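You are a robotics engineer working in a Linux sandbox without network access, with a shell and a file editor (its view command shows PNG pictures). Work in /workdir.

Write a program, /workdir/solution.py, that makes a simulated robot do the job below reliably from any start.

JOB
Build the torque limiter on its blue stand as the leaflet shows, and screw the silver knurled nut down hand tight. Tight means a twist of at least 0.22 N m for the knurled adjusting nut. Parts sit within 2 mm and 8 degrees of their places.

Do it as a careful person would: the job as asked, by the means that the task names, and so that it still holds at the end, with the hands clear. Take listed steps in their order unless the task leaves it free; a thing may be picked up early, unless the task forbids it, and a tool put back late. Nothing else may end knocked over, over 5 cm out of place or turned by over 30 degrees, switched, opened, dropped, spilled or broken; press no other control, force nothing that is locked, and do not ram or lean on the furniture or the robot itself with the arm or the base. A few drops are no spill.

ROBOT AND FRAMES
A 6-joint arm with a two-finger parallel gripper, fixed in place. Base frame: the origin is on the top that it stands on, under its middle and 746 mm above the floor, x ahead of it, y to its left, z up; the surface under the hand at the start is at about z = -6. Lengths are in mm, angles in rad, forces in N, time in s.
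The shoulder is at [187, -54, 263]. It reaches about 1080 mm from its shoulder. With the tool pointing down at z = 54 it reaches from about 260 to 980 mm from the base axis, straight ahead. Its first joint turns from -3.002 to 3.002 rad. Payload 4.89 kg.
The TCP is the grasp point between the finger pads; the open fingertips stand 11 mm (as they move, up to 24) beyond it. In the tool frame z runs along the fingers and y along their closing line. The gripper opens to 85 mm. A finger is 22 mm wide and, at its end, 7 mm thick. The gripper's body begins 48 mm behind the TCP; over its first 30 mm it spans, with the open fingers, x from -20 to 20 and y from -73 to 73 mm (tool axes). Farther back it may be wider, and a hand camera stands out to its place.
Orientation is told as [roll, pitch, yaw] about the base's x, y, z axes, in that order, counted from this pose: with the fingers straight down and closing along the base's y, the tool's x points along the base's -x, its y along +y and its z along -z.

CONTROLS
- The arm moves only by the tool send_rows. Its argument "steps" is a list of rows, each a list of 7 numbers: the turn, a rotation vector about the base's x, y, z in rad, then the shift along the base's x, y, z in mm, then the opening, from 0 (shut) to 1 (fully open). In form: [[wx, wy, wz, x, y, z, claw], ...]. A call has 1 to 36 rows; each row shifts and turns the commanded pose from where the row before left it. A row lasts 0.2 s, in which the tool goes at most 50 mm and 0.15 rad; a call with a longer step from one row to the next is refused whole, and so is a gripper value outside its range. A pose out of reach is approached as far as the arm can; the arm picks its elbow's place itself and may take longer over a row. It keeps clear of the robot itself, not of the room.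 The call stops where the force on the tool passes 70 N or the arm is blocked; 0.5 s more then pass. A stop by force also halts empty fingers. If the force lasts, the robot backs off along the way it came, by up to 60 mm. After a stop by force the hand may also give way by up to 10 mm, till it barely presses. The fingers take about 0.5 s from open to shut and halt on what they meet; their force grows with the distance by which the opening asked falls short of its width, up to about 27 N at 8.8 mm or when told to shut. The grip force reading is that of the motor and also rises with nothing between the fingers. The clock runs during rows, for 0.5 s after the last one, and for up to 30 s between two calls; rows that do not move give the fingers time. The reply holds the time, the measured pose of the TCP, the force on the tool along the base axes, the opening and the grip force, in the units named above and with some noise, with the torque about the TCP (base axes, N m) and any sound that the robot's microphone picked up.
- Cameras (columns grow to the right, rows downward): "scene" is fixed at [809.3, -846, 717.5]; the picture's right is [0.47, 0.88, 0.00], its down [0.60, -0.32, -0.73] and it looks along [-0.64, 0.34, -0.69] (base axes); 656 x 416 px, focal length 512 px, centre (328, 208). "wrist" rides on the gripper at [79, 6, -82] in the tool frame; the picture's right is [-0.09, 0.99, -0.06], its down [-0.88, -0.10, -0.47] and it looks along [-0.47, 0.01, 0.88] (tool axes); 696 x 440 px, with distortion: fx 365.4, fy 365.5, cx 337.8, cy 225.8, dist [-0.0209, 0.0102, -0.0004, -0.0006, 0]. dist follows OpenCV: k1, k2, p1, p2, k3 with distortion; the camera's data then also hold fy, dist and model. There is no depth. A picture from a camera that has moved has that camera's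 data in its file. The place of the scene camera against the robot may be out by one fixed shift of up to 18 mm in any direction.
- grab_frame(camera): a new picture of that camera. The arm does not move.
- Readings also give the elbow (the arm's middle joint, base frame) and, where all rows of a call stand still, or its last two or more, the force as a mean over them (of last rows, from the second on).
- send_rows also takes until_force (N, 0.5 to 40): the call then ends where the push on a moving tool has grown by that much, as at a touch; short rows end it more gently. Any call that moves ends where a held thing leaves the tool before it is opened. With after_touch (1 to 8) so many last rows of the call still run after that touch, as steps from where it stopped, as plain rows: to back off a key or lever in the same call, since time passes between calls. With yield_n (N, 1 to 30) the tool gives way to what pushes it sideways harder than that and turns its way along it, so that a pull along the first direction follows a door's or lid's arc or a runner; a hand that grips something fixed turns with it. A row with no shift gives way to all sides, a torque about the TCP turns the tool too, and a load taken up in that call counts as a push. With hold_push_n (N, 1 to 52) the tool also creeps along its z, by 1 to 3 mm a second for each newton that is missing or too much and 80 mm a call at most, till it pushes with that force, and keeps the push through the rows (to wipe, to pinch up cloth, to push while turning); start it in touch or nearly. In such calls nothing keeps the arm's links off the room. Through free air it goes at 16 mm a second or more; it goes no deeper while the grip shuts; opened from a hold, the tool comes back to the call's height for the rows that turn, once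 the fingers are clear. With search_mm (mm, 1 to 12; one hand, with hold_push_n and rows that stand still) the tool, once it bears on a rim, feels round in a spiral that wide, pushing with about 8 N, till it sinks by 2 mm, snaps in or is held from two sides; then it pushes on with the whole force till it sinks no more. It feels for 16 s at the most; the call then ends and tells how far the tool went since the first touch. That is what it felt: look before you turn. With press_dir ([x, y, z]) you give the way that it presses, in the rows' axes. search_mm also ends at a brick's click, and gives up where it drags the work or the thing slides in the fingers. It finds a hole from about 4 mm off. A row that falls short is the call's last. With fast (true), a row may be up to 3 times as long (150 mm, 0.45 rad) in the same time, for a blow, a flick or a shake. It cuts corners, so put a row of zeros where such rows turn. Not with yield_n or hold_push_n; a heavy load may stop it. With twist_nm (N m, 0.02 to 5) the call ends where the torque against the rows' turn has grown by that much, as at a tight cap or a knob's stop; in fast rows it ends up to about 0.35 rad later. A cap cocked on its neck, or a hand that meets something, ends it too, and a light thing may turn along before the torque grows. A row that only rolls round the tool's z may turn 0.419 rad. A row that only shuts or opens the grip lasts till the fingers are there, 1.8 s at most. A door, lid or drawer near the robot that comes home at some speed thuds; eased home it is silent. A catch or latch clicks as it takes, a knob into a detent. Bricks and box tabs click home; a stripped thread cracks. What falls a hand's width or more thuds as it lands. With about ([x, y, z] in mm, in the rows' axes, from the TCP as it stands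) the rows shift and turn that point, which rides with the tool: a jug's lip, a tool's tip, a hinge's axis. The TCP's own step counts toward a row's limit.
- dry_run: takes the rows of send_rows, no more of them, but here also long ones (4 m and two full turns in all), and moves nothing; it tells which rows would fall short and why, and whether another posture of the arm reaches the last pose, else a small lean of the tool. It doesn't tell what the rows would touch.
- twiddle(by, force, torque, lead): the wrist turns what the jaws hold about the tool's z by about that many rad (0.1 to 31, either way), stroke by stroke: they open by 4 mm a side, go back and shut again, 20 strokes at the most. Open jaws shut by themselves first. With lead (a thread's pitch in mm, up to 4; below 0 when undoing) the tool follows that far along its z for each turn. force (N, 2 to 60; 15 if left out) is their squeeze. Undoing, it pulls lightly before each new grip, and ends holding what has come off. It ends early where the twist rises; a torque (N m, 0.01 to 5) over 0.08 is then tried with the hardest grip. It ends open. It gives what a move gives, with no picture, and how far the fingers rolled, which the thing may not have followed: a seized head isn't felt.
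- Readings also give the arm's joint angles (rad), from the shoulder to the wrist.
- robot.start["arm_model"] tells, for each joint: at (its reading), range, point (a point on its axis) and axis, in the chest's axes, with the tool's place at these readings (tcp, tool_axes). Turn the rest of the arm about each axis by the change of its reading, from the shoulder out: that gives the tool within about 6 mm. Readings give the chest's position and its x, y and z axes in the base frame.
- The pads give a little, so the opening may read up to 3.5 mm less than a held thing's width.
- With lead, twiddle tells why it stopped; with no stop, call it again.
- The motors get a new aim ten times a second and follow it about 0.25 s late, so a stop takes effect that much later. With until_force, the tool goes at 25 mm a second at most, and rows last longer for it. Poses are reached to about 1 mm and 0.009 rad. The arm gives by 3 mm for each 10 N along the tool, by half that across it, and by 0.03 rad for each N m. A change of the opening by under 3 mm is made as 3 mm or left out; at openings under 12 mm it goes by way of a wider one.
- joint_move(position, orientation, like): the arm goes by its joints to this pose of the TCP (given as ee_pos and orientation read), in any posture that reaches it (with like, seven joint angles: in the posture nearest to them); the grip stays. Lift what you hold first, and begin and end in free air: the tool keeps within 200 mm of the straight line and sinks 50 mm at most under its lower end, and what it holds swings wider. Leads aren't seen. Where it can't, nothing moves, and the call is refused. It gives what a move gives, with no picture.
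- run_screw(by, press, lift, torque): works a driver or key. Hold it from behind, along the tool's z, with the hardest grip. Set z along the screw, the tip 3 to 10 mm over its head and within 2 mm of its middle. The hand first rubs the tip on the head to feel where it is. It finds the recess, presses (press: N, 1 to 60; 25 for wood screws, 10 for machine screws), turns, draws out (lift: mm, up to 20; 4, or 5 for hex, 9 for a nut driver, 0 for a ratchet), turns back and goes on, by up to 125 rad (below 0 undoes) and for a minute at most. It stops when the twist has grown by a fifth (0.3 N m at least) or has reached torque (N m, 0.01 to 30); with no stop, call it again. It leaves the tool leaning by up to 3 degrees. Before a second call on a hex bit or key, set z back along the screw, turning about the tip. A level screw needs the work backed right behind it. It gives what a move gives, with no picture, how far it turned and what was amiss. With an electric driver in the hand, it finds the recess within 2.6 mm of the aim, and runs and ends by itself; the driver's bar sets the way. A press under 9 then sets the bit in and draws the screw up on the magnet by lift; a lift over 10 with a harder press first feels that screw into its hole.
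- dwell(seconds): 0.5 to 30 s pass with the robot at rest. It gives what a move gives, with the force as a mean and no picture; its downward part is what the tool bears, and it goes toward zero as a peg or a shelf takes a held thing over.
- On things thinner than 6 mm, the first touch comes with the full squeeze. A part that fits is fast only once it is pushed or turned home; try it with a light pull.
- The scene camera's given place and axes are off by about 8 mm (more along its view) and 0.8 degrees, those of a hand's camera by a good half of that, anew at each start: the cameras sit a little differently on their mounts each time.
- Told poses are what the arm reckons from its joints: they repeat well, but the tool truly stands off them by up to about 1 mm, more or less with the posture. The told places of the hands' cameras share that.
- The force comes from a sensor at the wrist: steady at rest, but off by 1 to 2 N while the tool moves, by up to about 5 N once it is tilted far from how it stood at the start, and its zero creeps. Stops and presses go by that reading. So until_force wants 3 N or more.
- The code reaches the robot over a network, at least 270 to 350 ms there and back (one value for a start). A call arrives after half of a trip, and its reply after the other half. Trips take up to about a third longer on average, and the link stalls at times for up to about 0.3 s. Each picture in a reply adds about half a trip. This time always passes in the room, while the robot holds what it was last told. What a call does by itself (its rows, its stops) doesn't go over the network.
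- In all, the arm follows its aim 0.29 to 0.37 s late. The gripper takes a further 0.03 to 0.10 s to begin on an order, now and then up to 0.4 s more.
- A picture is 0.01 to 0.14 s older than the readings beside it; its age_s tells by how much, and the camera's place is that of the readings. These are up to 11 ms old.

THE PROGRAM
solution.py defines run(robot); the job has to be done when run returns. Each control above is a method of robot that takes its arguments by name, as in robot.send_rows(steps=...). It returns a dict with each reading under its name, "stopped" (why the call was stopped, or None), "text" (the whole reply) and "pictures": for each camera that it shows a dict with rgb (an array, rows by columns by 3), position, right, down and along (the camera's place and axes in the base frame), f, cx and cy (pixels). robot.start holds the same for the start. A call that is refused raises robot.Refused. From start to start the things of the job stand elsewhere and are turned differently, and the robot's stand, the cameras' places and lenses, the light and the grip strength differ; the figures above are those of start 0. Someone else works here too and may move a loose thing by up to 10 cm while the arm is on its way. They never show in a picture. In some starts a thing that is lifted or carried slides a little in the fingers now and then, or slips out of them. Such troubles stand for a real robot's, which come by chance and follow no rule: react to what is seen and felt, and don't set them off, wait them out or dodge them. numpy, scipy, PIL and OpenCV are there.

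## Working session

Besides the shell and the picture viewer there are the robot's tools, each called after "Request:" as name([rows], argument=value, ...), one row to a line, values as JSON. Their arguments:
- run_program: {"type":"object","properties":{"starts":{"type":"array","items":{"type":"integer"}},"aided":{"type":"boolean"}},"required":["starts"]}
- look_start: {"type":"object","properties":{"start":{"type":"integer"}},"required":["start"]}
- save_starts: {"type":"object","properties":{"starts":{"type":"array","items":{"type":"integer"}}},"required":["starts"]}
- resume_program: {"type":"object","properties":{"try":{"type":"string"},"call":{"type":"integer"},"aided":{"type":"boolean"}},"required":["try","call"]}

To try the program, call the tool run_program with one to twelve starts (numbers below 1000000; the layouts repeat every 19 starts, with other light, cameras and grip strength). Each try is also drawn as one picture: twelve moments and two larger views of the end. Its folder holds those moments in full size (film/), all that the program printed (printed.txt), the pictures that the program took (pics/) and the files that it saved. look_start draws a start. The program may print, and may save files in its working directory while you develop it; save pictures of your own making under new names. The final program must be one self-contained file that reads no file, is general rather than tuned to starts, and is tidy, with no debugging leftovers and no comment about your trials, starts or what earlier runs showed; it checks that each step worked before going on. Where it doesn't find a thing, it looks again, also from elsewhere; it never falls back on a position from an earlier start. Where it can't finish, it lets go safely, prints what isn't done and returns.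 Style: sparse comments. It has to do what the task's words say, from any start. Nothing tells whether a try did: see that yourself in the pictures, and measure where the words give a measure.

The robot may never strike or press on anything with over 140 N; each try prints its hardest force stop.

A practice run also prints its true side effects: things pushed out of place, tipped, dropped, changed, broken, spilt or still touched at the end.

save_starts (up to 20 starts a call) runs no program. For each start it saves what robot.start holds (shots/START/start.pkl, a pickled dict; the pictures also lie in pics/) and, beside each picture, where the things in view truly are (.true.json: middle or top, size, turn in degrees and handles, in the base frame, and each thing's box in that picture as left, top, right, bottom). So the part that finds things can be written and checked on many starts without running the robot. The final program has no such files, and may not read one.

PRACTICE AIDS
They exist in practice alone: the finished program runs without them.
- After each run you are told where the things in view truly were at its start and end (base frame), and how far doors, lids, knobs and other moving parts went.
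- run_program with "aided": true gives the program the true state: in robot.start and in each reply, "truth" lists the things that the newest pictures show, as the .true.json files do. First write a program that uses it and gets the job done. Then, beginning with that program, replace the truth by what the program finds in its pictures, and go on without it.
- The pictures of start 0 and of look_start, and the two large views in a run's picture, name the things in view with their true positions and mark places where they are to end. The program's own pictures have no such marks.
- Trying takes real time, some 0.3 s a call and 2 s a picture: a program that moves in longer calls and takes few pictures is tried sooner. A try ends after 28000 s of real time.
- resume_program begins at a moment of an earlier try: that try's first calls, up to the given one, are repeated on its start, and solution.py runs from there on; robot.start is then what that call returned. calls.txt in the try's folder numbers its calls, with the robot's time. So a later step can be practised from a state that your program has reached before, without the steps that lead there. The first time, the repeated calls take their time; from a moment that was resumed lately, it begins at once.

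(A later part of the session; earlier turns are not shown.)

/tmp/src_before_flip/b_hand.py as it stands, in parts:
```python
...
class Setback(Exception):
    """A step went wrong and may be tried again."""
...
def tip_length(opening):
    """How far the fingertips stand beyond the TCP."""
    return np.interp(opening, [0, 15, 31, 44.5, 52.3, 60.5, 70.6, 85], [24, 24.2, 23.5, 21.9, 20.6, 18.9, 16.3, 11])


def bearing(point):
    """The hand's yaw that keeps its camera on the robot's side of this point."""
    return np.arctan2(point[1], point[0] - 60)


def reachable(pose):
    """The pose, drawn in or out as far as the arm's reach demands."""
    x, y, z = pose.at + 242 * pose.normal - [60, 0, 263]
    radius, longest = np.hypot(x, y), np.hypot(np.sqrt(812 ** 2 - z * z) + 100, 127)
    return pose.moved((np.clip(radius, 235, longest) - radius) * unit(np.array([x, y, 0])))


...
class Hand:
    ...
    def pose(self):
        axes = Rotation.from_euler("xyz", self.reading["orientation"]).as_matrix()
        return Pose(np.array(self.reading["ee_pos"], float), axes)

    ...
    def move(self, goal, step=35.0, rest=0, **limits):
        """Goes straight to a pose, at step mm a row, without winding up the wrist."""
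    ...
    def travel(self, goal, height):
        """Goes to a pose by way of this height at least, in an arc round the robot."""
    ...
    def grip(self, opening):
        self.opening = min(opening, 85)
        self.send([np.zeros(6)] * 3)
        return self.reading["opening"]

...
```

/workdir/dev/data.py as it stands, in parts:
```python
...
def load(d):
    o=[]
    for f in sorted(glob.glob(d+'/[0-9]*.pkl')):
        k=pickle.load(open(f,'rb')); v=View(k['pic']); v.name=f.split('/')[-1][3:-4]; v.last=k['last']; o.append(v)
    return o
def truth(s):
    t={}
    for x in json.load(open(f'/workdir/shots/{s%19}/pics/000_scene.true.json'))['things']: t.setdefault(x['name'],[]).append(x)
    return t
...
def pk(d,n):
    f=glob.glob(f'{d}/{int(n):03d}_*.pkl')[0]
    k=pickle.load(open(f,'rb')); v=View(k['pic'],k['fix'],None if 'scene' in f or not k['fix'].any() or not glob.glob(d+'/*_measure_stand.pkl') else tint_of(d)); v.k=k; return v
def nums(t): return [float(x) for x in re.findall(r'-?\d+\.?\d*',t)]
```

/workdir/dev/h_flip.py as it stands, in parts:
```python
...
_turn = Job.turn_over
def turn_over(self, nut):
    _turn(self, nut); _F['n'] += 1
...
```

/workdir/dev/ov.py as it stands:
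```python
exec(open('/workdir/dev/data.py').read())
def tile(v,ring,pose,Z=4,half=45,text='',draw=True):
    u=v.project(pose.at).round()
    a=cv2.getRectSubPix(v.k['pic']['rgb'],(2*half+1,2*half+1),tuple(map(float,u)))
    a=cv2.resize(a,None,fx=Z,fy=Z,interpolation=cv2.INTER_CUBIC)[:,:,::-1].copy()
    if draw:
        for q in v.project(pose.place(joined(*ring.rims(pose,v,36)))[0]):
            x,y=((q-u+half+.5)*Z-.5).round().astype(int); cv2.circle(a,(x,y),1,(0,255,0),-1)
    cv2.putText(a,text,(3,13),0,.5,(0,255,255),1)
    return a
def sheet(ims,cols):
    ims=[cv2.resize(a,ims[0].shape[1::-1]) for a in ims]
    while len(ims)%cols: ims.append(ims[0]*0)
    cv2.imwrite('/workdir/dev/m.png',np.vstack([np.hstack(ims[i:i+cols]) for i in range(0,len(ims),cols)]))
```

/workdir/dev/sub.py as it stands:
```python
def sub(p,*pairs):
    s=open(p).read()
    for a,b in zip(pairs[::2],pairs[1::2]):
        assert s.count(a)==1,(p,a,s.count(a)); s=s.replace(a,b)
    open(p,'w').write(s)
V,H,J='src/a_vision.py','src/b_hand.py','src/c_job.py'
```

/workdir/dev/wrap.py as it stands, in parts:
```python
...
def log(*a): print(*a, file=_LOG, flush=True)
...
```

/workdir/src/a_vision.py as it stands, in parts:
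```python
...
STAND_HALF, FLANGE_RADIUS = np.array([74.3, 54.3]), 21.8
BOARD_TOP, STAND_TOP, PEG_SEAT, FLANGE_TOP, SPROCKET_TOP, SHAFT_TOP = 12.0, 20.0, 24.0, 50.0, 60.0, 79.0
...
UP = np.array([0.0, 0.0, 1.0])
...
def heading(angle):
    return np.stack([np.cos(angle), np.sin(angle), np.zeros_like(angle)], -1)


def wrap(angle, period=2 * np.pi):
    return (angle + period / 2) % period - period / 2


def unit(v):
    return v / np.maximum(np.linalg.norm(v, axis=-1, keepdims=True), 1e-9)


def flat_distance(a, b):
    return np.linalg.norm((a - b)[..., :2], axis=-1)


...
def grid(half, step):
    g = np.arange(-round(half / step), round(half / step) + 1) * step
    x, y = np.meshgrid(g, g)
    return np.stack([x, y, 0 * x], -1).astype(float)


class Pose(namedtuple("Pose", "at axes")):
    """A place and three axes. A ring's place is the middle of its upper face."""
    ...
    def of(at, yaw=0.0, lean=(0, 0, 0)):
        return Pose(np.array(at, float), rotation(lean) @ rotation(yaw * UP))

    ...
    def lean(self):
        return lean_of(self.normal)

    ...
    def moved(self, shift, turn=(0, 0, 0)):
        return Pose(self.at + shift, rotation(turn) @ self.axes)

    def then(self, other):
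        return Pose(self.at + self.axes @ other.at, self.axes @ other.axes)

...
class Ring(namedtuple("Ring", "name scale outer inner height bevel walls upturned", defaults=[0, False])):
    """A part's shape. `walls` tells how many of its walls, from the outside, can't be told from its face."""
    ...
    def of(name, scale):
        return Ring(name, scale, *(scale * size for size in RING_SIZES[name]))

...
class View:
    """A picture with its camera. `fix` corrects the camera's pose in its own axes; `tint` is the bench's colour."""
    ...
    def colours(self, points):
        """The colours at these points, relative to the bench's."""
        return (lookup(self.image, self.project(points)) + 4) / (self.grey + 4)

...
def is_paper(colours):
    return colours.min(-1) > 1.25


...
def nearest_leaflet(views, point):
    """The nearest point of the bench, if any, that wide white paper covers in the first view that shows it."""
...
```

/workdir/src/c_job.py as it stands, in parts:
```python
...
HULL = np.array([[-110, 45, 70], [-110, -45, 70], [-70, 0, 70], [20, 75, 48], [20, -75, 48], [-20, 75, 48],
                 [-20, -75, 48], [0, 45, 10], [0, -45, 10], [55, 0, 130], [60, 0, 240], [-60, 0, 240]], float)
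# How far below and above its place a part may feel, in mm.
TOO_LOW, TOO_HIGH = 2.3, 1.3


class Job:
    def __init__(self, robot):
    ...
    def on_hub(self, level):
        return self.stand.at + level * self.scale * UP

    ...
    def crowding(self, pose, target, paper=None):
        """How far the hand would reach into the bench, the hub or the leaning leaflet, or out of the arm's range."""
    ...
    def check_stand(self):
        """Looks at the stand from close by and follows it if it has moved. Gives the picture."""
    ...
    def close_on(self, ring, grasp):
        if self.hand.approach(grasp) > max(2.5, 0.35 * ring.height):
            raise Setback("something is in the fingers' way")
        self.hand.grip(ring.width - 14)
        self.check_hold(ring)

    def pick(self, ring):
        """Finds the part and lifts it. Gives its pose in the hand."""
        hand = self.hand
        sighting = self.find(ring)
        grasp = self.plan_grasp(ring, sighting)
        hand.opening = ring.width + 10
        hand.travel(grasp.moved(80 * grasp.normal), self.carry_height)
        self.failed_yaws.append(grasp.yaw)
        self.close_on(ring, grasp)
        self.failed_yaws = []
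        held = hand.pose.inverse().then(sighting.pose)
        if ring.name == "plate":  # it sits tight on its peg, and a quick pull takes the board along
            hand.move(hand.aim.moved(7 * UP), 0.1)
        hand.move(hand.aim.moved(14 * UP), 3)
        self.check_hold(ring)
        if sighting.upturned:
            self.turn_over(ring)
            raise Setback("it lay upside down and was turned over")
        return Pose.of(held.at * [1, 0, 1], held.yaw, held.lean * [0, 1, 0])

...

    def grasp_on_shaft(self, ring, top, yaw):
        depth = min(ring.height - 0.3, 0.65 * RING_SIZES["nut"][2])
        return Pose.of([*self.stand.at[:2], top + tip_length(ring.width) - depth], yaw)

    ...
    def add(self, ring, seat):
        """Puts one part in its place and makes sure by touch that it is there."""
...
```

View /workdir/runs/032_start204/film.png

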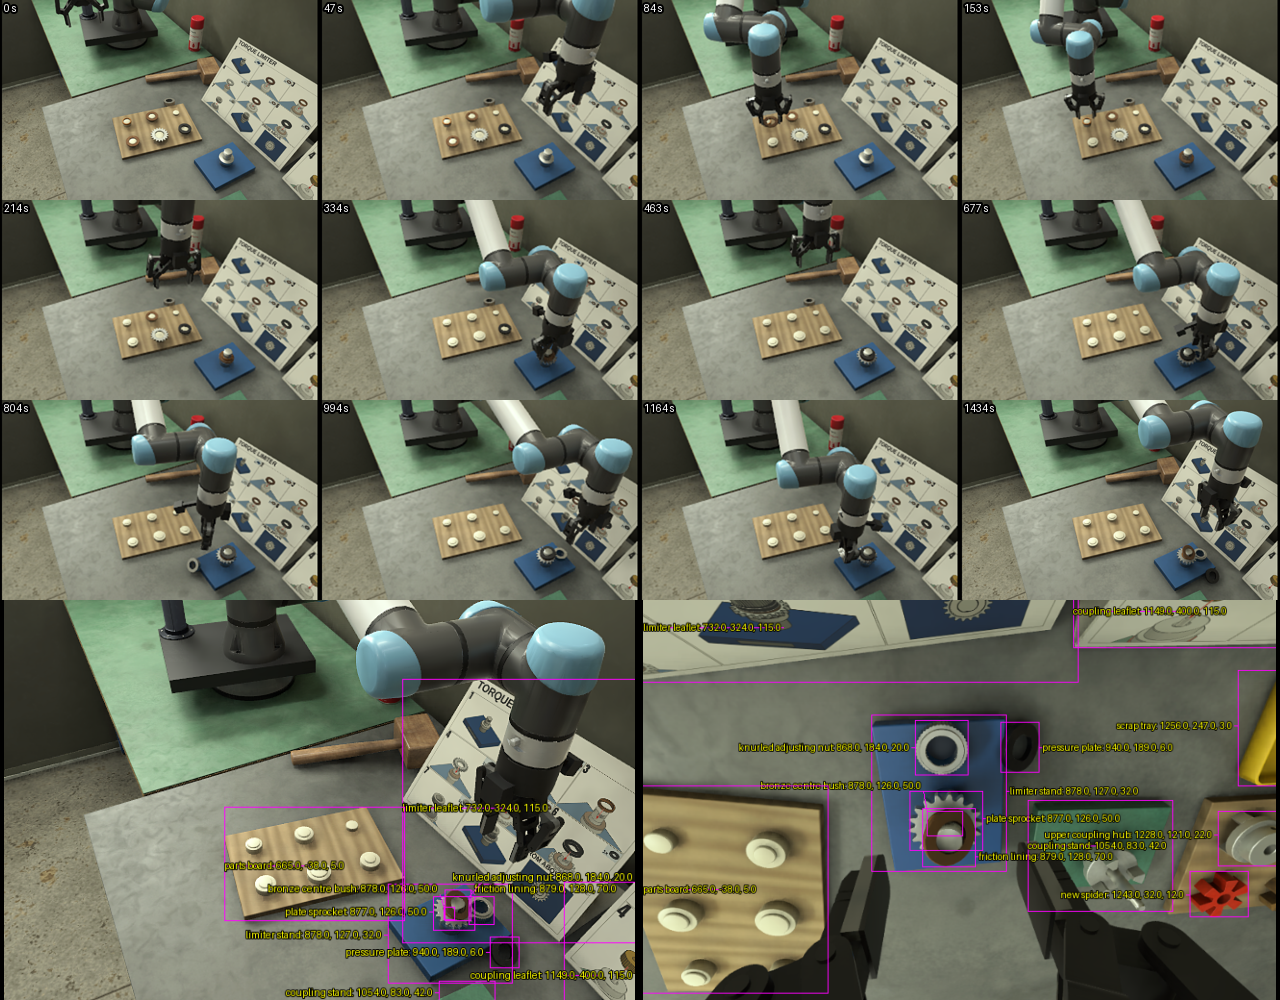

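```bash
cd /workdir && grep -A8 "^> turn_over" runs/032_start201/log.txt | grep nearest | cut -c1-150; grep "^< nearest_leaflet \[V[0-9]*, V1\]" runs/032_*/log.txt | awk '!s[$1]++' | cut -c10-150; python3 - <<'EOF'
import re
L=open('/workdir/runs/032_start204/log.txt').read().split('\n')
for i,l in enumerate(L):
    m=re.search(r' t ([\d.]+) .* F \[([^]]*)\]',l)
    if m and float(m[1])>1130:
        if len(l) and ('u20' not in l): print(re.sub(r'\] \[[^]]*\] o','] o',l[6:])[:150])
        on=1
    elif l.startswith('> ') and 'on' in globals(): print(l[:22])
EOF
```

```text
< nearest_leaflet [V44, V1] [ 570.77 -235.97   -4.15] = [ 634.77 -159.97   -4.15]
< nearest_leaflet [V49, V1] [ 570.77 -235.97   -4.15] = [ 458.77 -427.97   -4.15]
< nearest_leaflet [V54, V1] [ 570.77 -235.97   -4.15] = [662.77 -79.97  -4.15]
start192/log.txt:< nearest_leaflet [V44, V1] [ 721.98 -441.06   -5.75] = [ 821.98 -285.06   -5.75]
start194/log.txt:< nearest_leaflet [V44, V1] [ 434.52 -263.09    0.37] = [ 394.52 -523.09    0.37]
start195/log.txt:< nearest_leaflet [V44, V1] [870.59 -78.55  -3.94] = [890.59  93.45  -3.94]
start197/log.txt:< nearest_leaflet [V44, V1] [226.2  461.73  -2.6 ] = [430.2  417.73  -2.6 ]
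start198/log.txt:< nearest_leaflet [V48, V1] [ 640.64 -550.4    -8.79] = [ 748.64 -358.4    -8.79]
start199/log.txt:< nearest_leaflet [V44, V1] [137.18 866.87  -5.54] = [  1.18 842.87  -5.54]
start200/log.txt:< nearest_leaflet [V48, V1] [ 494.94 -106.57   -1.81] = [634.94  45.43  -1.81]
start201/log.txt:< nearest_leaflet [V44, V1] [ 570.77 -235.97   -4.15] = [ 634.77 -159.97   -4.15]
start202/log.txt:< nearest_leaflet [V50, V1] [ 470.87 -107.59   -6.58] = [ 686.87 -107.59   -6.58]
start203/log.txt:< nearest_leaflet [V44, V1] [ 541.32 -156.89   -4.7 ] = [ 577.32 -332.89   -4.7 ]
start204/log.txt:< nearest_leaflet [V44, V1] [877.59 126.5   -9.66] = [833.59 262.5   -9.66]
start205/log.txt:< nearest_leaflet [V48, V1] [205.7  428.97  -5.91] = [357.7  464.97  -5.91]
 491 send [-0.1 -1.7 -4.1] u5 t 1132.2 [852.1, 68.6, 36.7] [-0.002, -0.4, -1.649] F [1.0, 2.2, -1.4] o 54.3  
 492 send [0. 0. 0.] t 1134.0 [852.1, 68.7, 36.9] [-0.002, -0.4, -1.649] F [0.7, 2.1, -1.5] o 43.7  
 493 send [ 0.8  0.1 26.7] t 1136.3 [853.0, 68.4, 63.9] [-0.002, -0.4, -1.649] F [0.7, 2.2, -2.9] o 43.7  
 494 send [ -1.9 -22.2  -7.9] u10 t 1139.5 [851.3, 46.7, 56.1] [0.009, 1.051, -1.646] F [-2.8, -2.2, 5.4] o 43.7  
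 495 send [  0.   0. -25.] u5 t 1142.4 [851.2, 47.1, 41.9] [0.009, 1.051, -1.644] F [-2.8, -1.7, 7.2] o 43.7 row 10: F changed by as much as was as 
 496 send [0. 0. 0.] t 1144.3 [851.2, 47.1, 41.9] [0.009, 1.051, -1.644] F [-2.8, -1.5, 6.8] o 54.3  
 497 send [ 1.8 22.5  9. ] u10 t 1148.0 [853.3, 68.8, 51.0] [0.002, -0.393, -1.654] F [0.4, 2.6, -1.8] o 54.9 row 11: F changed by as much as was as 
> close_on  nut P([852
 498 send [ 0.1  1.7 -0.7] u8 t 1149.2 [853.7, 69.8, 50.3] [0.001, -0.391, -1.655] F [0.7, 2.0, -1.2] o 54.9  
 502 send [-0.1 -1.3 -3.2] u5 t 1154.5 [852.3, 69.4, 47.0] [0.001, -0.391, -1.655] F [1.0, 2.0, -1.2] o 54.3  
 503 send [0. 0. 0.] t 1156.3 [852.3, 69.3, 47.0] [0.003, -0.382, -1.655] F [0.7, 2.7, -0.2] o 43.1  
 504 send [ 0.8 -0.6 16. ] t 1158.1 [852.7, 69.0, 62.9] [0.003, -0.382, -1.655] F [1.3, 1.9, -3.2] o 43.1  
 505 send [ -1.8 -22.4  -7.6] u10 t 1161.7 [850.9, 47.5, 55.0] [-0.002, 1.039, -1.653] F [-2.6, -2.3, 5.3] o 43.1 row 11: F changed by as much as was 
 506 send [ 1.2 15.   8.8] t 1164.3 [851.8, 62.7, 64.7] [0.003, -0.009, -1.648] F [0.6, 0.6, -0.7] o 43.1  
> let_go  nut #506
> put_down  nut #506
 507 send [ 0.   0.  66.4] t 1165.8 [851.5, 62.8, 129.6] [0.002, -0.009, -1.648] F [0.6, 1.3, -0.8] o 43.1  
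 508 send [ 15.1 119.7   0.4] t 1167.6 [866.6, 182.5, 130.7] [0.003, -0.004, -1.38] F [0.4, 0.6, -0.9] o 43.1  
 509 send [  0.1  -0.1 -17.5] t 1169.0 [866.7, 182.3, 113.4] [0.0, -0.002, -1.38] F [1.0, 0.4, -0.8] o 43.1  
 510 send [  0.1  -0.  -80. ] u10 t 1174.7 [866.9, 182.3, 50.7] [0.0, -0.004, -1.38] F [-0.2, 0.8, 0.6] o 43.1 row 25: F changed by as much as was as 
 511 send [0. 0. 0.] t 1176.6 [866.9, 182.3, 50.7] [0.0, -0.004, -1.38] F [0.2, 0.8, 0.1] o 53.5  
 512 send [0. 0. 0.] t 1178.2 [866.9, 182.3, 50.7] [0.0, -0.004, -1.38] F [0.1, 1.0, -0.2] o 53.5  
> pick  nut #512
> find  nut #512
 513 send [  0.    0.  214.6] t 1180.6 [867.0, 182.6, 265.0] [0.002, -0.004, -1.38] F [0.2, 0.8, -0.2] o 85.1  
 514 send [-33.4  37.4   0.1] t 1184.2 [833.1, 219.7, 265.1] [-0.005, -0.002, 0.221] F [1.4, -0.2, 0.2] o 85.1  
 516 send [ 19.9 -87.8   0.1] t 1186.5 [853.0, 131.5, 265.6] [-0.003, -0.002, 0.22] F [0.6, 0.6, -0.4] o 85.1  
> inspect  nut P([868.
 518 send [49.9 54.6  0. ] t 1192.7 [902.6, 186.7, 265.4] [-0.002, -0.003, -0.337] F [-0.2, 0.0, 0.2] o 85.1  
 519 send [   0.2   -0.1 -134.5] t 1194.7 [903.4, 186.7, 130.7] [-0.002, -0.002, -0.337] F [0.3, 1.5, 0.6] o 85.1  
 521 send [-19.8 -56.7   0.1] t 1196.9 [883.0, 129.5, 130.7] [-0.002, -0.002, -0.337] F [0.5, 1.0, -0.3] o 85.1  
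> plan_grasp  nut [P([
 523 send [-14.2  37.9   0.1] t 1206.2 [869.1, 167.6, 130.9] [0.003, -0.002, -1.189] F [0.4, 0.1, 0.7] o 54.3  
 524 send [ -0.    0.  -12.7] t 1207.7 [869.3, 167.8, 118.5] [0.002, -0.002, -1.189] F [-0.1, 1.0, 0.1] o 54.3  
> close_on  nut P([869
 525 send [ -0.1  -0.1 -58.1] u8 t 1211.1 [869.5, 167.8, 61.1] [0.002, -0.002, -1.189] F [0.7, 0.8, 0.8] o 54.3  
 530 send [  0.    0.  -22.9] u5 t 1219.5 [869.8, 167.3, 38.3] [0.002, -0.002, -1.189] F [-0.2, 1.8, 0.2] o 54.3  
 531 send [0. 0. 0.] t 1221.3 [869.8, 167.3, 38.4] [0.003, -0.002, -1.189] F [0.2, 1.6, 0.6] o 43.7  
 532 send [ 0.  0. 14.] t 1223.3 [869.4, 167.9, 50.4] [0.004, 0.002, -1.188] F [-0.2, 3.0, -5.5] o 43.7  
> turn_over  nut #532
> check_stand  #532
 533 send [ 0.   0.  79.9] t 1225.0 [869.7, 167.2, 131.8] [0.0, 0.002, -1.189] F [0.7, 1.6, -1.0] o 43.1  
 534 send [ 37.7 -37.4  -0.3] t 1228.2 [908.0, 130.2, 131.4] [0.0, 0.002, 0.154] F [-0.2, 0.7, -1.2] o 43.1  
 536 send [-55.4 -67.8  -0.1] t 1232.3 [851.7, 63.7, 131.8] [0.002, 0.003, -1.648] F [0.6, 1.7, -0.8] o 43.1  
 537 send [  0.1  -0.4 -31.8] t 1233.8 [851.5, 62.7, 100.0] [0.002, 0.003, -1.648] F [0.1, 0.3, -0.7] o 43.1  
 538 send [  0.2  -0.1 -61.8] u8 t 1238.5 [851.8, 62.7, 53.8] [0.002, 0.003, -1.648] F [1.1, 0.8, 1.2] o 43.1 row 19: F changed by as much as was as 
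 539 send [0. 0. 0.] t 1240.3 [851.8, 62.7, 53.8] [0.002, 0.003, -1.648] F [1.1, 0.9, 0.6] o 53.5  
 540 send [  0.6   6.9 -12.9] u10 t 1241.9 [852.5, 69.6, 40.0] [-0.002, -0.4, -1.655] F [1.3, 2.1, -1.6] o 53.5  
> close_on  nut P([852
 541 send [ 0.1  1.4 -0.6] u8 t 1243.2 [852.7, 70.6, 40.5] [-0.002, -0.401, -1.655] F [1.3, 2.8, -1.8] o 53.5  
 542 send [-0.1 -1.5 -3.6] u5 t 1244.6 [852.3, 69.3, 36.8] [-0.002, -0.401, -1.655] F [1.2, 2.3, -2.2] o 53.5  
 543 send [0. 0. 0.] t 1246.4 [852.4, 69.2, 37.6] [0.0, -0.403, -1.655] F [1.7, 1.0, 0.7] o 30.0  
> let_go  nut #543
 544 send [0. 0. 0.] t 1248.2 [852.4, 69.2, 36.3] [0.0, -0.403, -1.655] F [1.8, 2.3, -1.4] o 54.0  
> pick  nut #544
> find  nut #544
 545 send [  0.    0.  228.6] t 1250.6 [852.5, 69.6, 265.6] [0.0, -0.401, -1.655] F [1.7, 2.7, -1.9] o 84.8  
 546 send [-28.5  34.   -0.1] t 1255.0 [823.8, 102.9, 265.3] [0.002, 0.002, 0.08] F [0.6, 0.7, 0.9] o 84.8  
 548 send [  7.  -89.6   0. ] t 1257.4 [830.5, 12.9, 264.9] [0.004, 0.002, 0.078] F [0.8, 0.9, 0.1] o 84.8  
> inspect  nut P([853.
 550 send [ 45.3 109.9   0. ] t 1263.4 [875.7, 123.3, 265.6] [-0.004, 0.0, 0.112] F [1.2, 0.0, -1.1] o 84.8  
 551 send [   0.2   -0.  -134.4] t 1265.4 [875.6, 123.5, 131.0] [-0.002, -0.002, 0.112] F [0.4, 1.2, 0.9] o 84.8  
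 553 send [  7.1 -59.7  -0. ] t 1267.6 [882.3, 63.9, 131.1] [-0.002, -0.002, 0.112] F [0.3, 0.7, -0.1] o 84.8  
> plan_grasp  nut [P([
 555 send [-28.7  27.1  -0.1] t 1276.0 [853.9, 90.8, 131.0] [-0.002, -0.002, 0.634] F [0.1, 1.0, -0.1] o 54.0  
 556 send [  0.1   0.  -12.7] t 1277.5 [853.7, 90.9, 118.0] [0.0, 0.0, 0.642] F [0.3, 0.8, 0.5] o 54.0  
> close_on  nut P([854
 557 send [  0.1  -0.  -57.9] u8 t 1280.9 [853.7, 90.8, 60.9] [0.0, 0.0, 0.642] F [0.8, 0.6, 0.7] o 54.0  
 559 send [  0.    0.  -22.9] u5 t 1285.7 [853.8, 91.2, 38.3] [0.0, 0.0, 0.642] F [0.4, 0.9, 1.2] o 54.0  
 560 send [0. 0. 0.] t 1287.5 [853.7, 91.2, 38.4] [0.0, 0.0, 0.633] F [0.4, 1.0, 0.9] o 43.1  
 561 send [ 0.  0. 14.] t 1289.6 [853.6, 90.6, 50.0] [-0.002, 0.004, 0.633] F [-0.5, -0.6, -5.6] o 43.1  
> turn_over  nut #561
> check_stand  #561
 562 send [ 0.  0. 80.] t 1291.2 [853.9, 90.6, 131.9] [0.0, 0.0, 0.634] F [0.0, 1.3, -1.0] o 43.1  
 563 send [53.1 39.3 -0.3] t 1293.2 [907.0, 129.6, 131.9] [0.003, 0.004, 0.155] F [0.4, 0.8, -1.0] o 43.1  
 565 send [-55.1 -67.6  -0.3] t 1297.4 [852.5, 62.6, 131.5] [0.002, 0.002, -1.648] F [0.7, 1.0, -0.6] o 43.1  
 566 send [ -0.1  -0.1 -31.7] t 1298.8 [852.6, 62.2, 99.8] [0.002, 0.002, -1.646] F [1.0, 0.9, -1.0] o 43.1  
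 567 send [ -0.2   0.  -61.7] u8 t 1303.5 [852.5, 62.5, 53.4] [0.002, 0.0, -1.646] F [1.2, 0.7, 1.1] o 43.1 row 19: F changed by as much as was as 
 568 send [0. 0. 0.] t 1305.3 [852.5, 62.5, 53.3] [0.002, 0.0, -1.646] F [1.2, 0.7, 0.2] o 53.5  
 569 send [  0.5   7.  -12.5] u10 t 1306.9 [853.1, 69.6, 40.1] [0.0, -0.401, -1.65] F [1.3, 2.2, -2.4] o 53.5  
> close_on  nut P([852
 570 send [ 0.1  1.4 -0.6] u8 t 1308.1 [853.4, 70.4, 40.1] [0.0, -0.403, -1.649] F [0.9, 2.4, -2.3] o 53.5  
 575 send [-0.1 -1.4 -3.2] u5 t 1314.4 [852.9, 69.4, 36.9] [0.0, -0.403, -1.649] F [1.8, 2.6, -1.7] o 53.5  
 576 send [0. 0. 0.] t 1316.2 [852.9, 69.5, 37.0] [0.0, -0.403, -1.649] F [1.9, 2.6, -1.7] o 42.8  
 577 send [ 0.7 -0.2 25.9] t 1318.5 [852.7, 69.3, 62.2] [0.0, -0.405, -1.649] F [1.2, 2.5, -3.1] o 42.8  
 578 send [ -1.8 -22.5  -7.4] u10 t 1322.0 [851.0, 47.9, 54.6] [-0.007, 1.018, -1.653] F [-2.3, -2.6, 4.8] o 42.8 row 11: F changed by as much as was 
 579 send [ 1.2 14.7  8.8] t 1324.7 [851.9, 62.3, 64.3] [0.0, -0.047, -1.653] F [0.8, 0.4, -1.4] o 42.8  
> let_go  nut #579
> put_down  nut #579
 580 send [ 0.   0.  66.6] t 1326.1 [851.6, 62.2, 130.3] [0.0, -0.045, -1.651] F [0.6, 1.1, -2.0] o 42.8  
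 581 send [ 15.1 120.    0.2] t 1328.9 [866.6, 182.0, 130.2] [0.002, -0.001, -1.379] F [0.5, 0.0, -0.9] o 42.8  
 582 send [  0.1   0.1 -17.3] t 1331.2 [867.1, 181.8, 113.4] [0.002, -0.001, -1.379] F [0.7, 0.5, 0.0] o 42.8  
 583 send [ -0.1   0.1 -80. ] u10 t 1337.7 [866.6, 182.3, 33.8] [0.0, 0.0, -1.379] F [0.0, 1.2, 3.7] o 42.0  
 584 send [0. 0. 0.] t 1339.7 [866.5, 182.4, 33.8] [0.0, -0.001, -1.379] F [1.2, 0.3, 0.0] o 54.3  
 585 send [0. 0. 0.] t 1341.3 [866.5, 182.4, 33.8] [0.0, -0.001, -1.379] F [1.0, 0.2, 0.2] o 54.3  
> pick  nut #585
> find  nut #585
 586 send [  0.   0. 232.] t 1343.7 [866.8, 182.7, 263.8] [0.002, -0.001, -1.379] F [1.3, 0.8, -0.7] o 85.1  
 587 send [-33.8  37.5   0.5] t 1347.4 [833.4, 219.6, 263.3] [0.002, -0.002, 0.222] F [0.5, 0.2, 0.3] o 85.1  
 589 send [ 19.8 -87.7   0.6] t 1349.7 [853.2, 132.1, 264.1] [0.002, -0.002, 0.22] F [0.9, 0.9, 0.5] o 85.1  
> inspect  nut P([862.
 591 send [ 28.3 100.2   0. ] t 1355.5 [880.6, 232.5, 264.2] [-0.002, 0.002, 0.246] F [-0.4, 0.4, 0.5] o 85.1  
 592 send [   0.2   -0.  -133.8] t 1357.5 [882.1, 231.9, 130.2] [0.0, 0.0, 0.246] F [1.0, 0.8, 1.1] o 85.1  
 594 send [ 14.1 -58.1   0.2] t 1359.6 [896.4, 173.8, 130.5] [0.0, 0.0, 0.246] F [0.5, 1.0, 0.3] o 85.1  
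> plan_grasp  nut [P([
 596 send [-32.3  23.8   0.1] t 1367.1 [863.5, 197.9, 130.9] [0.0, -0.002, 0.941] F [1.0, 0.4, 0.1] o 54.3  
 597 send [  0.   -0.  -12.7] t 1368.5 [863.7, 198.0, 117.4] [0.0, -0.002, 0.939] F [1.0, 1.2, 0.8] o 54.3  
> close_on  nut P([863
 598 send [ -0.   -0.1 -57.8] u8 t 1372.0 [863.2, 198.2, 60.5] [0.0, -0.002, 0.939] F [0.3, 0.1, 1.1] o 54.3  
 602 send [  0.    0.  -22.2] u5 t 1379.0 [863.3, 197.4, 38.5] [0.0, -0.002, 0.939] F [0.9, 0.4, 0.2] o 54.3  
 603 send [0. 0. 0.] t 1380.8 [863.2, 197.4, 38.5] [0.0, -0.002, 0.939] F [0.7, -0.1, 0.4] o 43.1  
 604 send [ 0.  0. 14.] t 1382.9 [863.3, 197.6, 52.4] [0.0, -0.002, 0.939] F [0.9, 0.4, -1.1] o 43.1  
> turn_over  nut #604
> check_stand  #604
 605 send [ 0.   0.  78.8] t 1384.5 [863.3, 197.6, 131.5] [0.002, 0.0, 0.939] F [0.5, 0.5, -0.8] o 43.1  
 606 send [ 43.8 -67.4  -0.2] t 1387.0 [907.4, 130.2, 131.8] [0.001, 0.001, 0.15] F [0.3, 1.3, -0.7] o 43.1  
 608 send [-55.2 -67.8  -0.3] t 1391.1 [852.2, 62.8, 131.0] [0.002, 0.002, -1.649] F [0.9, 0.9, -1.0] o 43.1  
 609 send [ -0.1  -0.1 -31.6] t 1392.5 [852.3, 62.6, 100.1] [0.0, 0.002, -1.649] F [1.5, 0.3, -0.1] o 43.1  
 610 send [ -0.1  -0.1 -61.8] u8 t 1397.8 [852.3, 62.9, 38.9] [0.0, 0.002, -1.649] F [0.6, 0.2, -0.1] o 43.1  
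 611 send [0. 0. 0.] t 1399.6 [852.2, 62.9, 38.8] [-0.002, 0.002, -1.649] F [0.4, 0.1, 0.8] o 53.5  
 612 send [0.6 7.  3.1] u10 t 1401.2 [853.4, 69.9, 42.0] [-0.002, -0.401, -1.651] F [1.9, 1.8, -0.7] o 53.5  
> close_on  nut P([852
 613 send [ 0.1  1.4 -0.6] u8 t 1402.5 [853.6, 70.7, 41.9] [-0.003, -0.401, -1.651] F [2.5, 1.8, -1.4] o 53.5  
 615 send [-0.2 -2.  -4.8] u5 t 1405.3 [851.9, 69.5, 37.1] [-0.003, -0.401, -1.651] F [1.7, 2.1, -1.3] o 53.5  
 616 send [0. 0. 0.] t 1407.2 [851.8, 68.7, 37.1] [-0.002, -0.401, -1.651] F [0.5, 3.0, -1.2] o 43.1  
 617 send [ 0.7  0.6 27.4] t 1409.4 [852.9, 69.1, 64.0] [-0.003, -0.401, -1.651] F [1.7, 2.2, -3.0] o 43.1  
 618 send [ -1.9 -22.4  -7.9] u10 t 1412.9 [851.0, 47.6, 57.3] [0.005, 1.018, -1.646] F [-1.8, -1.9, 5.1] o 43.1 row 11: F changed by as much as was a
 619 send [ 1.1 14.2  8.5] t 1415.5 [851.7, 62.2, 65.7] [-0.003, -0.044, -1.651] F [1.1, 0.4, -0.7] o 43.1  
> let_go  nut #619
> put_down  nut #619
 620 send [ 0.   0.  65.2] t 1417.0 [851.9, 62.3, 130.9] [-0.003, -0.044, -1.651] F [-0.1, 1.3, -0.7] o 43.1  
 621 send [ 15.2 120.    0. ] t 1418.8 [866.4, 182.5, 131.0] [0.003, 0.002, -1.377] F [0.5, 0.9, -0.2] o 43.1  
 622 send [  0.2  -0.1 -17.6] t 1420.2 [866.8, 182.4, 112.8] [0.005, 0.002, -1.377] F [0.3, 1.2, -0.4] o 43.1  
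 623 send [  0.   -0.  -79.8] u10 t 1426.7 [867.6, 182.8, 37.7] [0.005, 0.002, -1.377] F [0.2, 0.9, 1.6] o 43.1 row 27: F changed by as much as was as
 624 send [0. 0. 0.] t 1428.5 [867.6, 182.8, 37.7] [0.005, 0.002, -1.377] F [-0.1, 0.8, 0.6] o 53.5  
 625 send [0. 0. 0.] t 1430.1 [867.6, 182.8, 37.7] [0.005, 0.002, -1.377] F [0.0, 0.9, 0.5] o 53.5  
> let_go  nut #625
 626 send [0. 0. 0.] t 1431.8 [867.6, 182.8, 37.7] [0.005, 0.002, -1.377] F [0.0, 0.8, 0.4] o 53.5  
> withdraw  #626
 627 send [  0.    0.  153.2] t 1433.8 [867.0, 182.6, 191.1] [0.005, 0.002, -1.377] F [0.4, 1.0, 0.0] o 53.5  
```

```bash
cd /workdir && cat > /tmp/t.py <<'EOF'
exec(open('/workdir/dev/ov.py').read())
ims=[]
for s,n in ((201,44),(201,1),(202,50),(202,1),(200,48),(200,1)):
    v=pk(f'/workdir/runs/032_start{s}',n); c=(v.image+4)/(v.grey+4); m=c.min(-1)>1.25; rb=c[...,0]/c[...,2]
    a=v.k['pic']['rgb'][:,:,::-1].copy(); a[m&(rb>1.2)]=(0,0,255); a[m&(rb<=1.2)&(rb>1.12)]=(0,255,255); a[m&(rb<=1.12)]=(0,255,0)
    ims.append(cv2.resize(a,None,fx=.55,fy=.55))
sheet(ims,3)
EOF
python3 /tmp/t.py
```

```text
(no output)
```

View /workdir/dev/m.png

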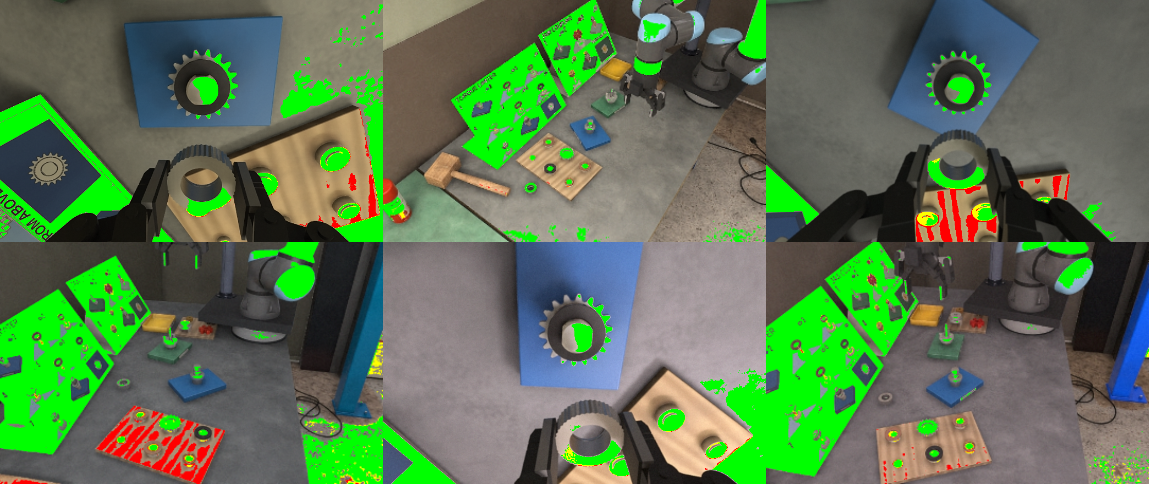

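```bash
cd /workdir && cat > dev/t27.py <<'EOF'
exec(open('/workdir/dev/ov.py').read())
from multiprocessing import Pool
LF={2:(780,-145,-33),3:(-225,642,95),4:(580,-619,176),5:(764,195,-8),7:(533,603,-93),8:(724,-257,-37),9:(-114,758,82),14:(732,324,15),15:(420,626,-79),17:(702,276,13),1:(673,-603,176)}
for f in glob.glob('/workdir/shots/*/pics/*.true.json'):
    for t in json.load(open(f))['things']:
        if t['name']=='limiter leaflet': LF[int(f.split('/')[3])%19]=(*t['centre'][:2],t['yaw'])
def behind(L,p):
    x,y,a=LF[L]; return (p[...,:2]-[x,y])@heading(np.radians(a+90))[:2]
def calls(d):
    for l in open(d+'/log.txt'):
        if l.startswith('< nearest_leaflet'):
            a,b=l.split(']',1); yield [int(x) for x in nums(a)], np.array(nums(b.split('=')[0]))
DIRS=[d for p in ('016','021','023','032') for d in sorted(glob.glob(f'/workdir/runs/{p}_*'))]
def f(d):
    L=int(d.split('start')[1])%19; out=[]; seen=set()
    for ns,point in calls(d):
        points=point+grid(300,4)
        for n in ns:
            if n in seen: continue
            seen.add(n); v=pk(d,n); c=v.colours(points); white=((c.min(-1)>1.25)&(c[...,0]<1.2*c[...,2])).astype(np.uint8)
            for cl in (cv2.MORPH_CLOSE,cv2.MORPH_OPEN): white=cv2.morphologyEx(white,cl,np.ones((3,3)))
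            k,lab,st,_=cv2.connectedComponentsWithStats(white)
            for i in range(1,k):
                if st[i,4]>300: out.append((int(d.split('start')[1]),n,st[i,4],np.median(c.min(-1)[lab==i]),np.median(behind(L,points[lab==i])),behind(L,points[lab==i]).min()))
    return out
if __name__=='__main__':
    cv2.setNumThreads(1); print(len(LF))
    with Pool(2) as p: R=np.array(sum(p.map(f,DIRS),[]))
    true=R[:,4]>-130
    for name,m in (('true',true),('false',~true)):
        for cam,k in (('scene',R[:,1]==1),('wrist',R[:,1]>1)): print(name,cam,(m&k).sum(),np.percentile(R[m&k,3],[0,1,5,25,50,75,95,100]))
    print(np.percentile(R[true,5],[0,1,5,25,50,75]))
EOF
time python3 dev/t27.py
```

```text
19
true scene 43 [1.42 1.44 1.49 1.63 1.83 1.92 2.02 2.11]
true wrist 645 [1.28 1.34 1.39 1.52 1.62 1.72 1.84 1.97]
false scene 9 [1.26 1.26 1.26 1.27 1.28 1.29 1.53 1.69]
false wrist 136 [1.27 1.27 1.27 1.28 1.29 1.33 1.41 1.56]
[-124.08 -115.33 -102.1   -96.12  -93.31  -88.6 ]
real	0m14.284s
user	0m22.118s
sys	0m2.412s
```

```bash
cd /workdir && cat > dev/t28.py <<'EOF'
__name__='x'; exec(open('/workdir/dev/t27.py').read()); __name__='__main__'
import collections
OPT=[(1.25,9),(1.25,1.2),(1.3,1.2),(1.34,1.2),(1.38,1.2),(1.34,1.15)]
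def g(d):
    global is_paper
    L=int(d.split('start')[1])%19; out=[]; cache={}
    for ns,point in calls(d):
        vs=[cache.get(n) or cache.setdefault(n,pk(d,n)) for n in ns]; dist=-95-behind(L,point)
        for o in OPT:
            is_paper=lambda c:(c.min(-1)>o[0])&(c[...,0]<o[1]*c[...,2])
            p=nearest_leaflet(vs,point)
            if p is None: r='none'
            else:
                e=flat_distance(p,point)-dist
                r='false' if behind(L,p)<-125 else 'ok' if e<25 else 'far'
            out.append((o,'near' if dist<130 else 'away',r))
    return out
cv2.setNumThreads(1)
with Pool(2) as p: R=collections.Counter(sum(p.map(g,DIRS),[]))
for o in OPT: print(o,*['| %s '%w+' '.join('%s %d'%(r,R[o,w,r]) for r in ('ok','far','none','false')) for w in ('near','away')])
EOF
time python3 dev/t28.py
```

```text
(1.25, 9) | near ok 69 far 3 none 0 false 0 | away ok 187 far 9 none 32 false 66
(1.25, 1.2) | near ok 69 far 3 none 0 false 0 | away ok 192 far 9 none 32 false 61
(1.3, 1.2) | near ok 69 far 3 none 0 false 0 | away ok 203 far 20 none 40 false 31
(1.34, 1.2) | near ok 68 far 4 none 0 false 0 | away ok 203 far 22 none 46 false 23
(1.38, 1.2) | near ok 61 far 11 none 0 false 0 | away ok 199 far 20 none 63 false 12
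(1.34, 1.15) | near ok 68 far 4 none 0 false 0 | away ok 204 far 22 none 47 false 21
real	0m21.853s
user	0m39.422s
sys	0m1.879s
```

```bash
cd /workdir && cat > /tmp/e.py <<'EOF'
exec(open('dev/sub.py').read())
sub(V,'return colours.min(-1) > 1.25','return (colours.min(-1) > 1.3) & (colours[..., 0] < 1.2 * colours[..., 2])')
s=open(J).read()
a=s.index('    def turn_over'); b=s.index('    def grasp_on_shaft')
s=s[:a]+'''    def turning_spot(self):
        """The corner of the stand's foot, facing outward, where the hand has most room to lean."""
        foot, paper = Pose(self.on_hub(STAND_TOP), self.stand.axes), nearest_leaflet([self.scene], self.stand.at)

        def cost(spot):
            poses = [spot.then(Pose.of(25 * UP, 0, (0, lean, 0))) for lean in TURNING_LEANS]
            overlooked = spot.axes[:, 0] @ unit(self.scene.at - spot.at)
            wound_up = abs(wrap(spot.yaw - bearing(spot.at))) > 2.9
            return 5 * max(self.crowding(pose, foot.at, paper) for pose in poses) + 200 * wound_up - 40 * overlooked

        corners = (STAND_HALF * self.scale - 20) * list(product((-1, 1), (-1, 1)))
        return min((foot.then(Pose.of([x, y, 0], np.arctan2(y, x) + turn))
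                    for x, y in corners for turn in (-0.3, 0, 0.3)), key=cost)

    def turn_over(self, nut):
        """Lays the held nut down and turns it over: on to its rim, and from there on to its boss."""
        self.check_stand()
        hand, spot, (back, forth) = self.hand, self.turning_spot(), TURNING_LEANS

        def grasp(lean, height):
            return spot.then(Pose.of(height * UP, 0, (0, lean, 0))).then(Pose.of((tip_length(nut.width) - 4) * UP))

        hand.travel(grasp(0, 70), self.carry_height)
        hand.move(grasp(0, nut.height / 2), 3, until_force=8)
        hand.grip(nut.width + 10)
        for height in (nut.height / 2 + 0.5, nut.outer - 3):
            hand.move(grasp(back, height + 4), until_force=20)
            self.close_on(nut, grasp(back, height))
            hand.move(grasp(back, 35), 5)
            if hand.move(grasp(forth, 35), until_force=20):
                hand.move(grasp(0, 35))
                raise Setback("there is no room to turn it over")
            hand.move(grasp(forth, 10), 2, until_force=5)
            hand.grip(nut.width + 10)
        hand.move(grasp(0, 70))

'''+s[b:]
open(J,'w').write(s)
sub(J,'''TOO_LOW, TOO_HIGH = 2.3, 1.3
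''','''TOO_LOW, TOO_HIGH = 2.3, 1.3
# The hand's leans before and after it gives the nut most of a quarter turn.
TURNING_LEANS = (-0.4, 1.05)
''',
'''        hand.move(hand.aim.moved(14 * UP), 3)
''','''        outward = (sighting.pose.at - self.stand.at) * [1, 1, 0]
        overhang = Ring.of("sprocket", self.scale).outer + ring.outer + 4 - np.linalg.norm(outward)
        if overhang > 0:  # lifted straight, it would catch under the stack
            hand.move(hand.aim.moved(overhang * unit(outward) + 3 * UP), 2, until_force=10)
        hand.move(hand.aim.moved(14 * UP), 3)
''')
EOF
python3 /tmp/e.py; cat > dev/t29.py <<'EOF'
__name__='x'; exec(open('/workdir/dev/t27.py').read())
import collections
CS={2:(869,-598),3:(-10,1004),5:(1071,-106),6:(774,-818),7:(276,273),8:(812,-622),9:(212,1030),14:(1054,83),15:(254,270),17:(1096,78)}
for f in glob.glob('/workdir/shots/*/pics/*.true.json'):
    for t in json.load(open(f))['things']:
        if t['name']=='coupling stand': CS[int(f.split('/')[3])%19]=t['centre'][:2]
R=collections.defaultdict(collections.Counter)
for d in glob.glob('/workdir/shots/*'):
    s=int(d.split('/')[-1]); st=truth(s)['limiter stand'][0]
    j=Job.__new__(Job); j.scene=View(pickle.load(open(d+'/start.pkl','rb'))['pictures']['scene']); j.scale=st['size'][2]/80
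    j.stand=Pose.of([*st['centre'][:2],st['foot_top_z'][0]],np.radians(st['yaw']))
    sp=j.turning_spot(); p=sp.then(Pose.of(10*UP,0,(0,1.05,0))).then(Pose.of(18*UP)); pts=p.at+HULL@p.axes.T; w=p.at+242*p.normal
    cs=np.r_[CS.get(s%19,(0,0)),0]
    R[s%19]['dir%.0f leaf%.0f coup%.0f reach%.0f r%.0f'%(np.degrees(wrap(sp.yaw-bearing(sp.at))),-95-behind(s%19,w),flat_distance(np.linspace(p.at,w,20),cs).min(),flat_distance(reachable(p).at,p.at),np.hypot(w[0]-60,w[1]))]+=1
for k in sorted(R): print(k,dict(R[k]))
EOF
python3 dev/t29.py
```

```text
0 {'dir62 leaf347 coup265 reach0 r716': 2, 'dir45 leaf285 coup266 reach0 r759': 2}
1 {'dir35 leaf363 coup273 reach0 r790': 2, 'dir18 leaf296 coup271 reach0 r812': 1}
2 {'dir-139 leaf363 coup274 reach0 r594': 1, 'dir-72 leaf470 coup193 reach0 r907': 2}
3 {'dir-166 leaf267 coup284 reach0 r546': 2, 'dir-81 leaf549 coup255 reach7 r921': 9}
4 {'dir143 leaf512 coup217 reach0 r256': 1, 'dir58 leaf435 coup279 reach0 r620': 2}
5 {'dir-102 leaf430 coup243 reach0 r771': 3}
6 {'dir-135 leaf346 coup286 reach0 r682': 1, 'dir-152 leaf286 coup288 reach0 r632': 1, 'dir-118 leaf395 coup284 reach0 r744': 1}
7 {'dir43 leaf327 coup271 reach0 r727': 5}
8 {'dir-145 leaf326 coup261 reach0 r587': 1, 'dir-80 leaf477 coup204 reach0 r892': 2}
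9 {'dir-90 leaf425 coup157 reach0 r914': 10, 'dir149 leaf25 coup257 reach0 r626': 1}
10 {'dir38 leaf310 coup291 reach0 r691': 3}
11 {'dir72 leaf369 coup275 reach0 r702': 1, 'dir54 leaf315 coup277 reach0 r751': 2}
12 {'dir133 leaf558 coup273 reach0 r295': 1, 'dir23 leaf260 coup292 reach0 r697': 1, 'dir98 leaf572 coup280 reach0 r427': 1}
13 {'dir39 leaf223 coup291 reach0 r760': 3}
14 {'dir-99 leaf400 coup205 reach0 r793': 3}
15 {'dir83 leaf411 coup208 reach0 r518': 5}
16 {'dir147 leaf63 coup659 reach0 r601': 1, 'dir-90 leaf459 coup847 reach0 r828': 2}
17 {'dir-93 leaf435 coup228 reach0 r848': 2, 'dir-160 leaf204 coup261 reach0 r587': 1}
18 {'dir-82 leaf457 coup206 reach12 r926': 20, 'dir-117 leaf413 coup213 reach0 r793': 4}
```

```bash
cd /workdir && cat > /tmp/e.py <<'EOF'
exec(open('dev/sub.py').read())
sub(J,'''nearest_leaflet([self.scene], self.stand.at)

''','''nearest_leaflet([self.scene], self.stand.at)
        if paper is not None and (paper - foot.at) @ (self.scene.at - foot.at) > 0:
            paper = None  # a leaflet there would hide the stand, so it is glare or the floor

''','return 5 * max(self.crowding(pose, foot.at, paper) for pose in poses) + 200 * wound_up - 40 * overlooked','return 10 * max(self.crowding(pose, foot.at, paper) for pose in poses) + 400 * wound_up - 40 * overlooked')
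EOF
python3 /tmp/e.py; python3 dev/t29.py
```

```text
0 {'dir62 leaf347 coup265 reach0 r716': 2, 'dir45 leaf285 coup266 reach0 r759': 2}
1 {'dir35 leaf363 coup273 reach0 r790': 2, 'dir18 leaf296 coup271 reach0 r812': 1}
2 {'dir-139 leaf363 coup274 reach0 r594': 1, 'dir-72 leaf470 coup193 reach0 r907': 2}
3 {'dir-166 leaf267 coup284 reach0 r546': 2, 'dir-81 leaf549 coup255 reach7 r921': 9}
4 {'dir143 leaf512 coup217 reach0 r256': 1, 'dir58 leaf435 coup279 reach0 r620': 2}
5 {'dir-102 leaf430 coup243 reach0 r771': 3}
6 {'dir-135 leaf346 coup286 reach0 r682': 1, 'dir-152 leaf286 coup288 reach0 r632': 1, 'dir-118 leaf395 coup284 reach0 r744': 1}
7 {'dir43 leaf327 coup271 reach0 r727': 5}
8 {'dir-145 leaf326 coup261 reach0 r587': 1, 'dir-80 leaf477 coup204 reach0 r892': 2}
9 {'dir-90 leaf425 coup157 reach0 r914': 10, 'dir149 leaf25 coup257 reach0 r626': 1}
10 {'dir38 leaf310 coup291 reach0 r691': 3}
11 {'dir72 leaf369 coup275 reach0 r702': 1, 'dir54 leaf315 coup277 reach0 r751': 2}
12 {'dir133 leaf558 coup273 reach0 r295': 1, 'dir23 leaf260 coup292 reach0 r697': 1, 'dir98 leaf572 coup280 reach0 r427': 1}
13 {'dir39 leaf223 coup291 reach0 r760': 3}
14 {'dir-99 leaf400 coup205 reach0 r793': 3}
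15 {'dir83 leaf411 coup208 reach0 r518': 5}
16 {'dir147 leaf63 coup659 reach0 r601': 1, 'dir-90 leaf459 coup847 reach0 r828': 2}
17 {'dir-93 leaf435 coup228 reach0 r848': 2, 'dir-160 leaf204 coup261 reach0 r587': 1}
18 {'dir-82 leaf457 coup206 reach12 r926': 19, 'dir-117 leaf413 coup213 reach0 r793': 5}
```

```bash
cd /workdir && sed 's/^    R\[s%19\].*/    pp=nearest_leaflet([j.scene],j.stand.at); ang=lambda q:None if q is None else round(np.degrees(wrap(np.arctan2(*(q-j.stand.at)[1::-1])-bearing(j.stand.at)))\/10)*10; R[s%19][(ang(j.scene.at),ang(pp),ang(w))]+=1/' dev/t29.py > /tmp/t.py; python3 /tmp/t.py | cut -c1-200
```

```text
0 {(60, -50, 60): 1, (70, -60, 60): 1, (50, -50, 50): 1, (60, -40, 50): 1}
1 {(40, -60, 40): 2, (30, -70, 30): 1}
2 {(-130, 100, -140): 1, (-40, 100, -80): 1, (-70, 90, -80): 1}
3 {(-140, 100, -170): 1, (-40, 100, -80): 1, (-50, 100, -80): 1, (-50, None, -80): 1, (-60, None, -80): 1, (-30, 110, -80): 2, (-20, 110, -80): 1, (-30, 120, -80): 1, (-130, None, -170): 1, (-60, 110,
4 {(-160, None, 150): 1, (50, -60, 70): 1, (40, -40, 70): 1}
5 {(-40, 100, -110): 1, (-30, 60, -110): 1, (-50, 110, -110): 1}
6 {(-140, 100, -140): 1, (-150, 100, -150): 1, (-40, 100, -120): 1}
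7 {(40, -70, 40): 1, (50, -80, 40): 1, (50, -70, 40): 2, (40, -60, 40): 1}
8 {(-140, 90, -150): 1, (-50, 80, -80): 1, (-60, 90, -80): 1}
9 {(-60, 90, -90): 2, (-160, 90, 150): 1, (-50, 70, -90): 1, (-40, 120, -90): 1, (-150, 100, -90): 1, (-40, 80, -90): 1, (-50, 90, -90): 2, (-40, 100, -90): 1, (-150, 90, -90): 1}
10 {(60, -70, 40): 1, (50, -70, 40): 1, (50, -30, 40): 1}
11 {(70, -60, 70): 1, (60, -50, 60): 1, (50, -50, 60): 1}
12 {(-180, None, 140): 1, (50, -60, 20): 1, (70, -60, 110): 1}
13 {(50, -60, 40): 1, (60, -60, 40): 2}
14 {(-70, 110, -110): 1, (-40, 110, -110): 1, (-30, 110, -110): 1}
15 {(50, -60, 90): 1, (70, -60, 90): 2, (60, -60, 90): 2}
16 {(-180, 70, 150): 1, (-60, 70, -100): 1, (-60, 80, -100): 1}
17 {(-20, 90, -100): 1, (-50, 120, -100): 1, (-150, 100, -160): 1}
18 {(-30, 90, -90): 2, (-40, 90, -90): 2, (-60, 120, -90): 1, (-160, 90, -120): 1, (-30, 70, -90): 1, (-50, 90, -90): 1, (-60, 100, -90): 2, (-40, 100, -90): 1, (-40, 80, -90): 1, (-150, 100, -120): 1
```

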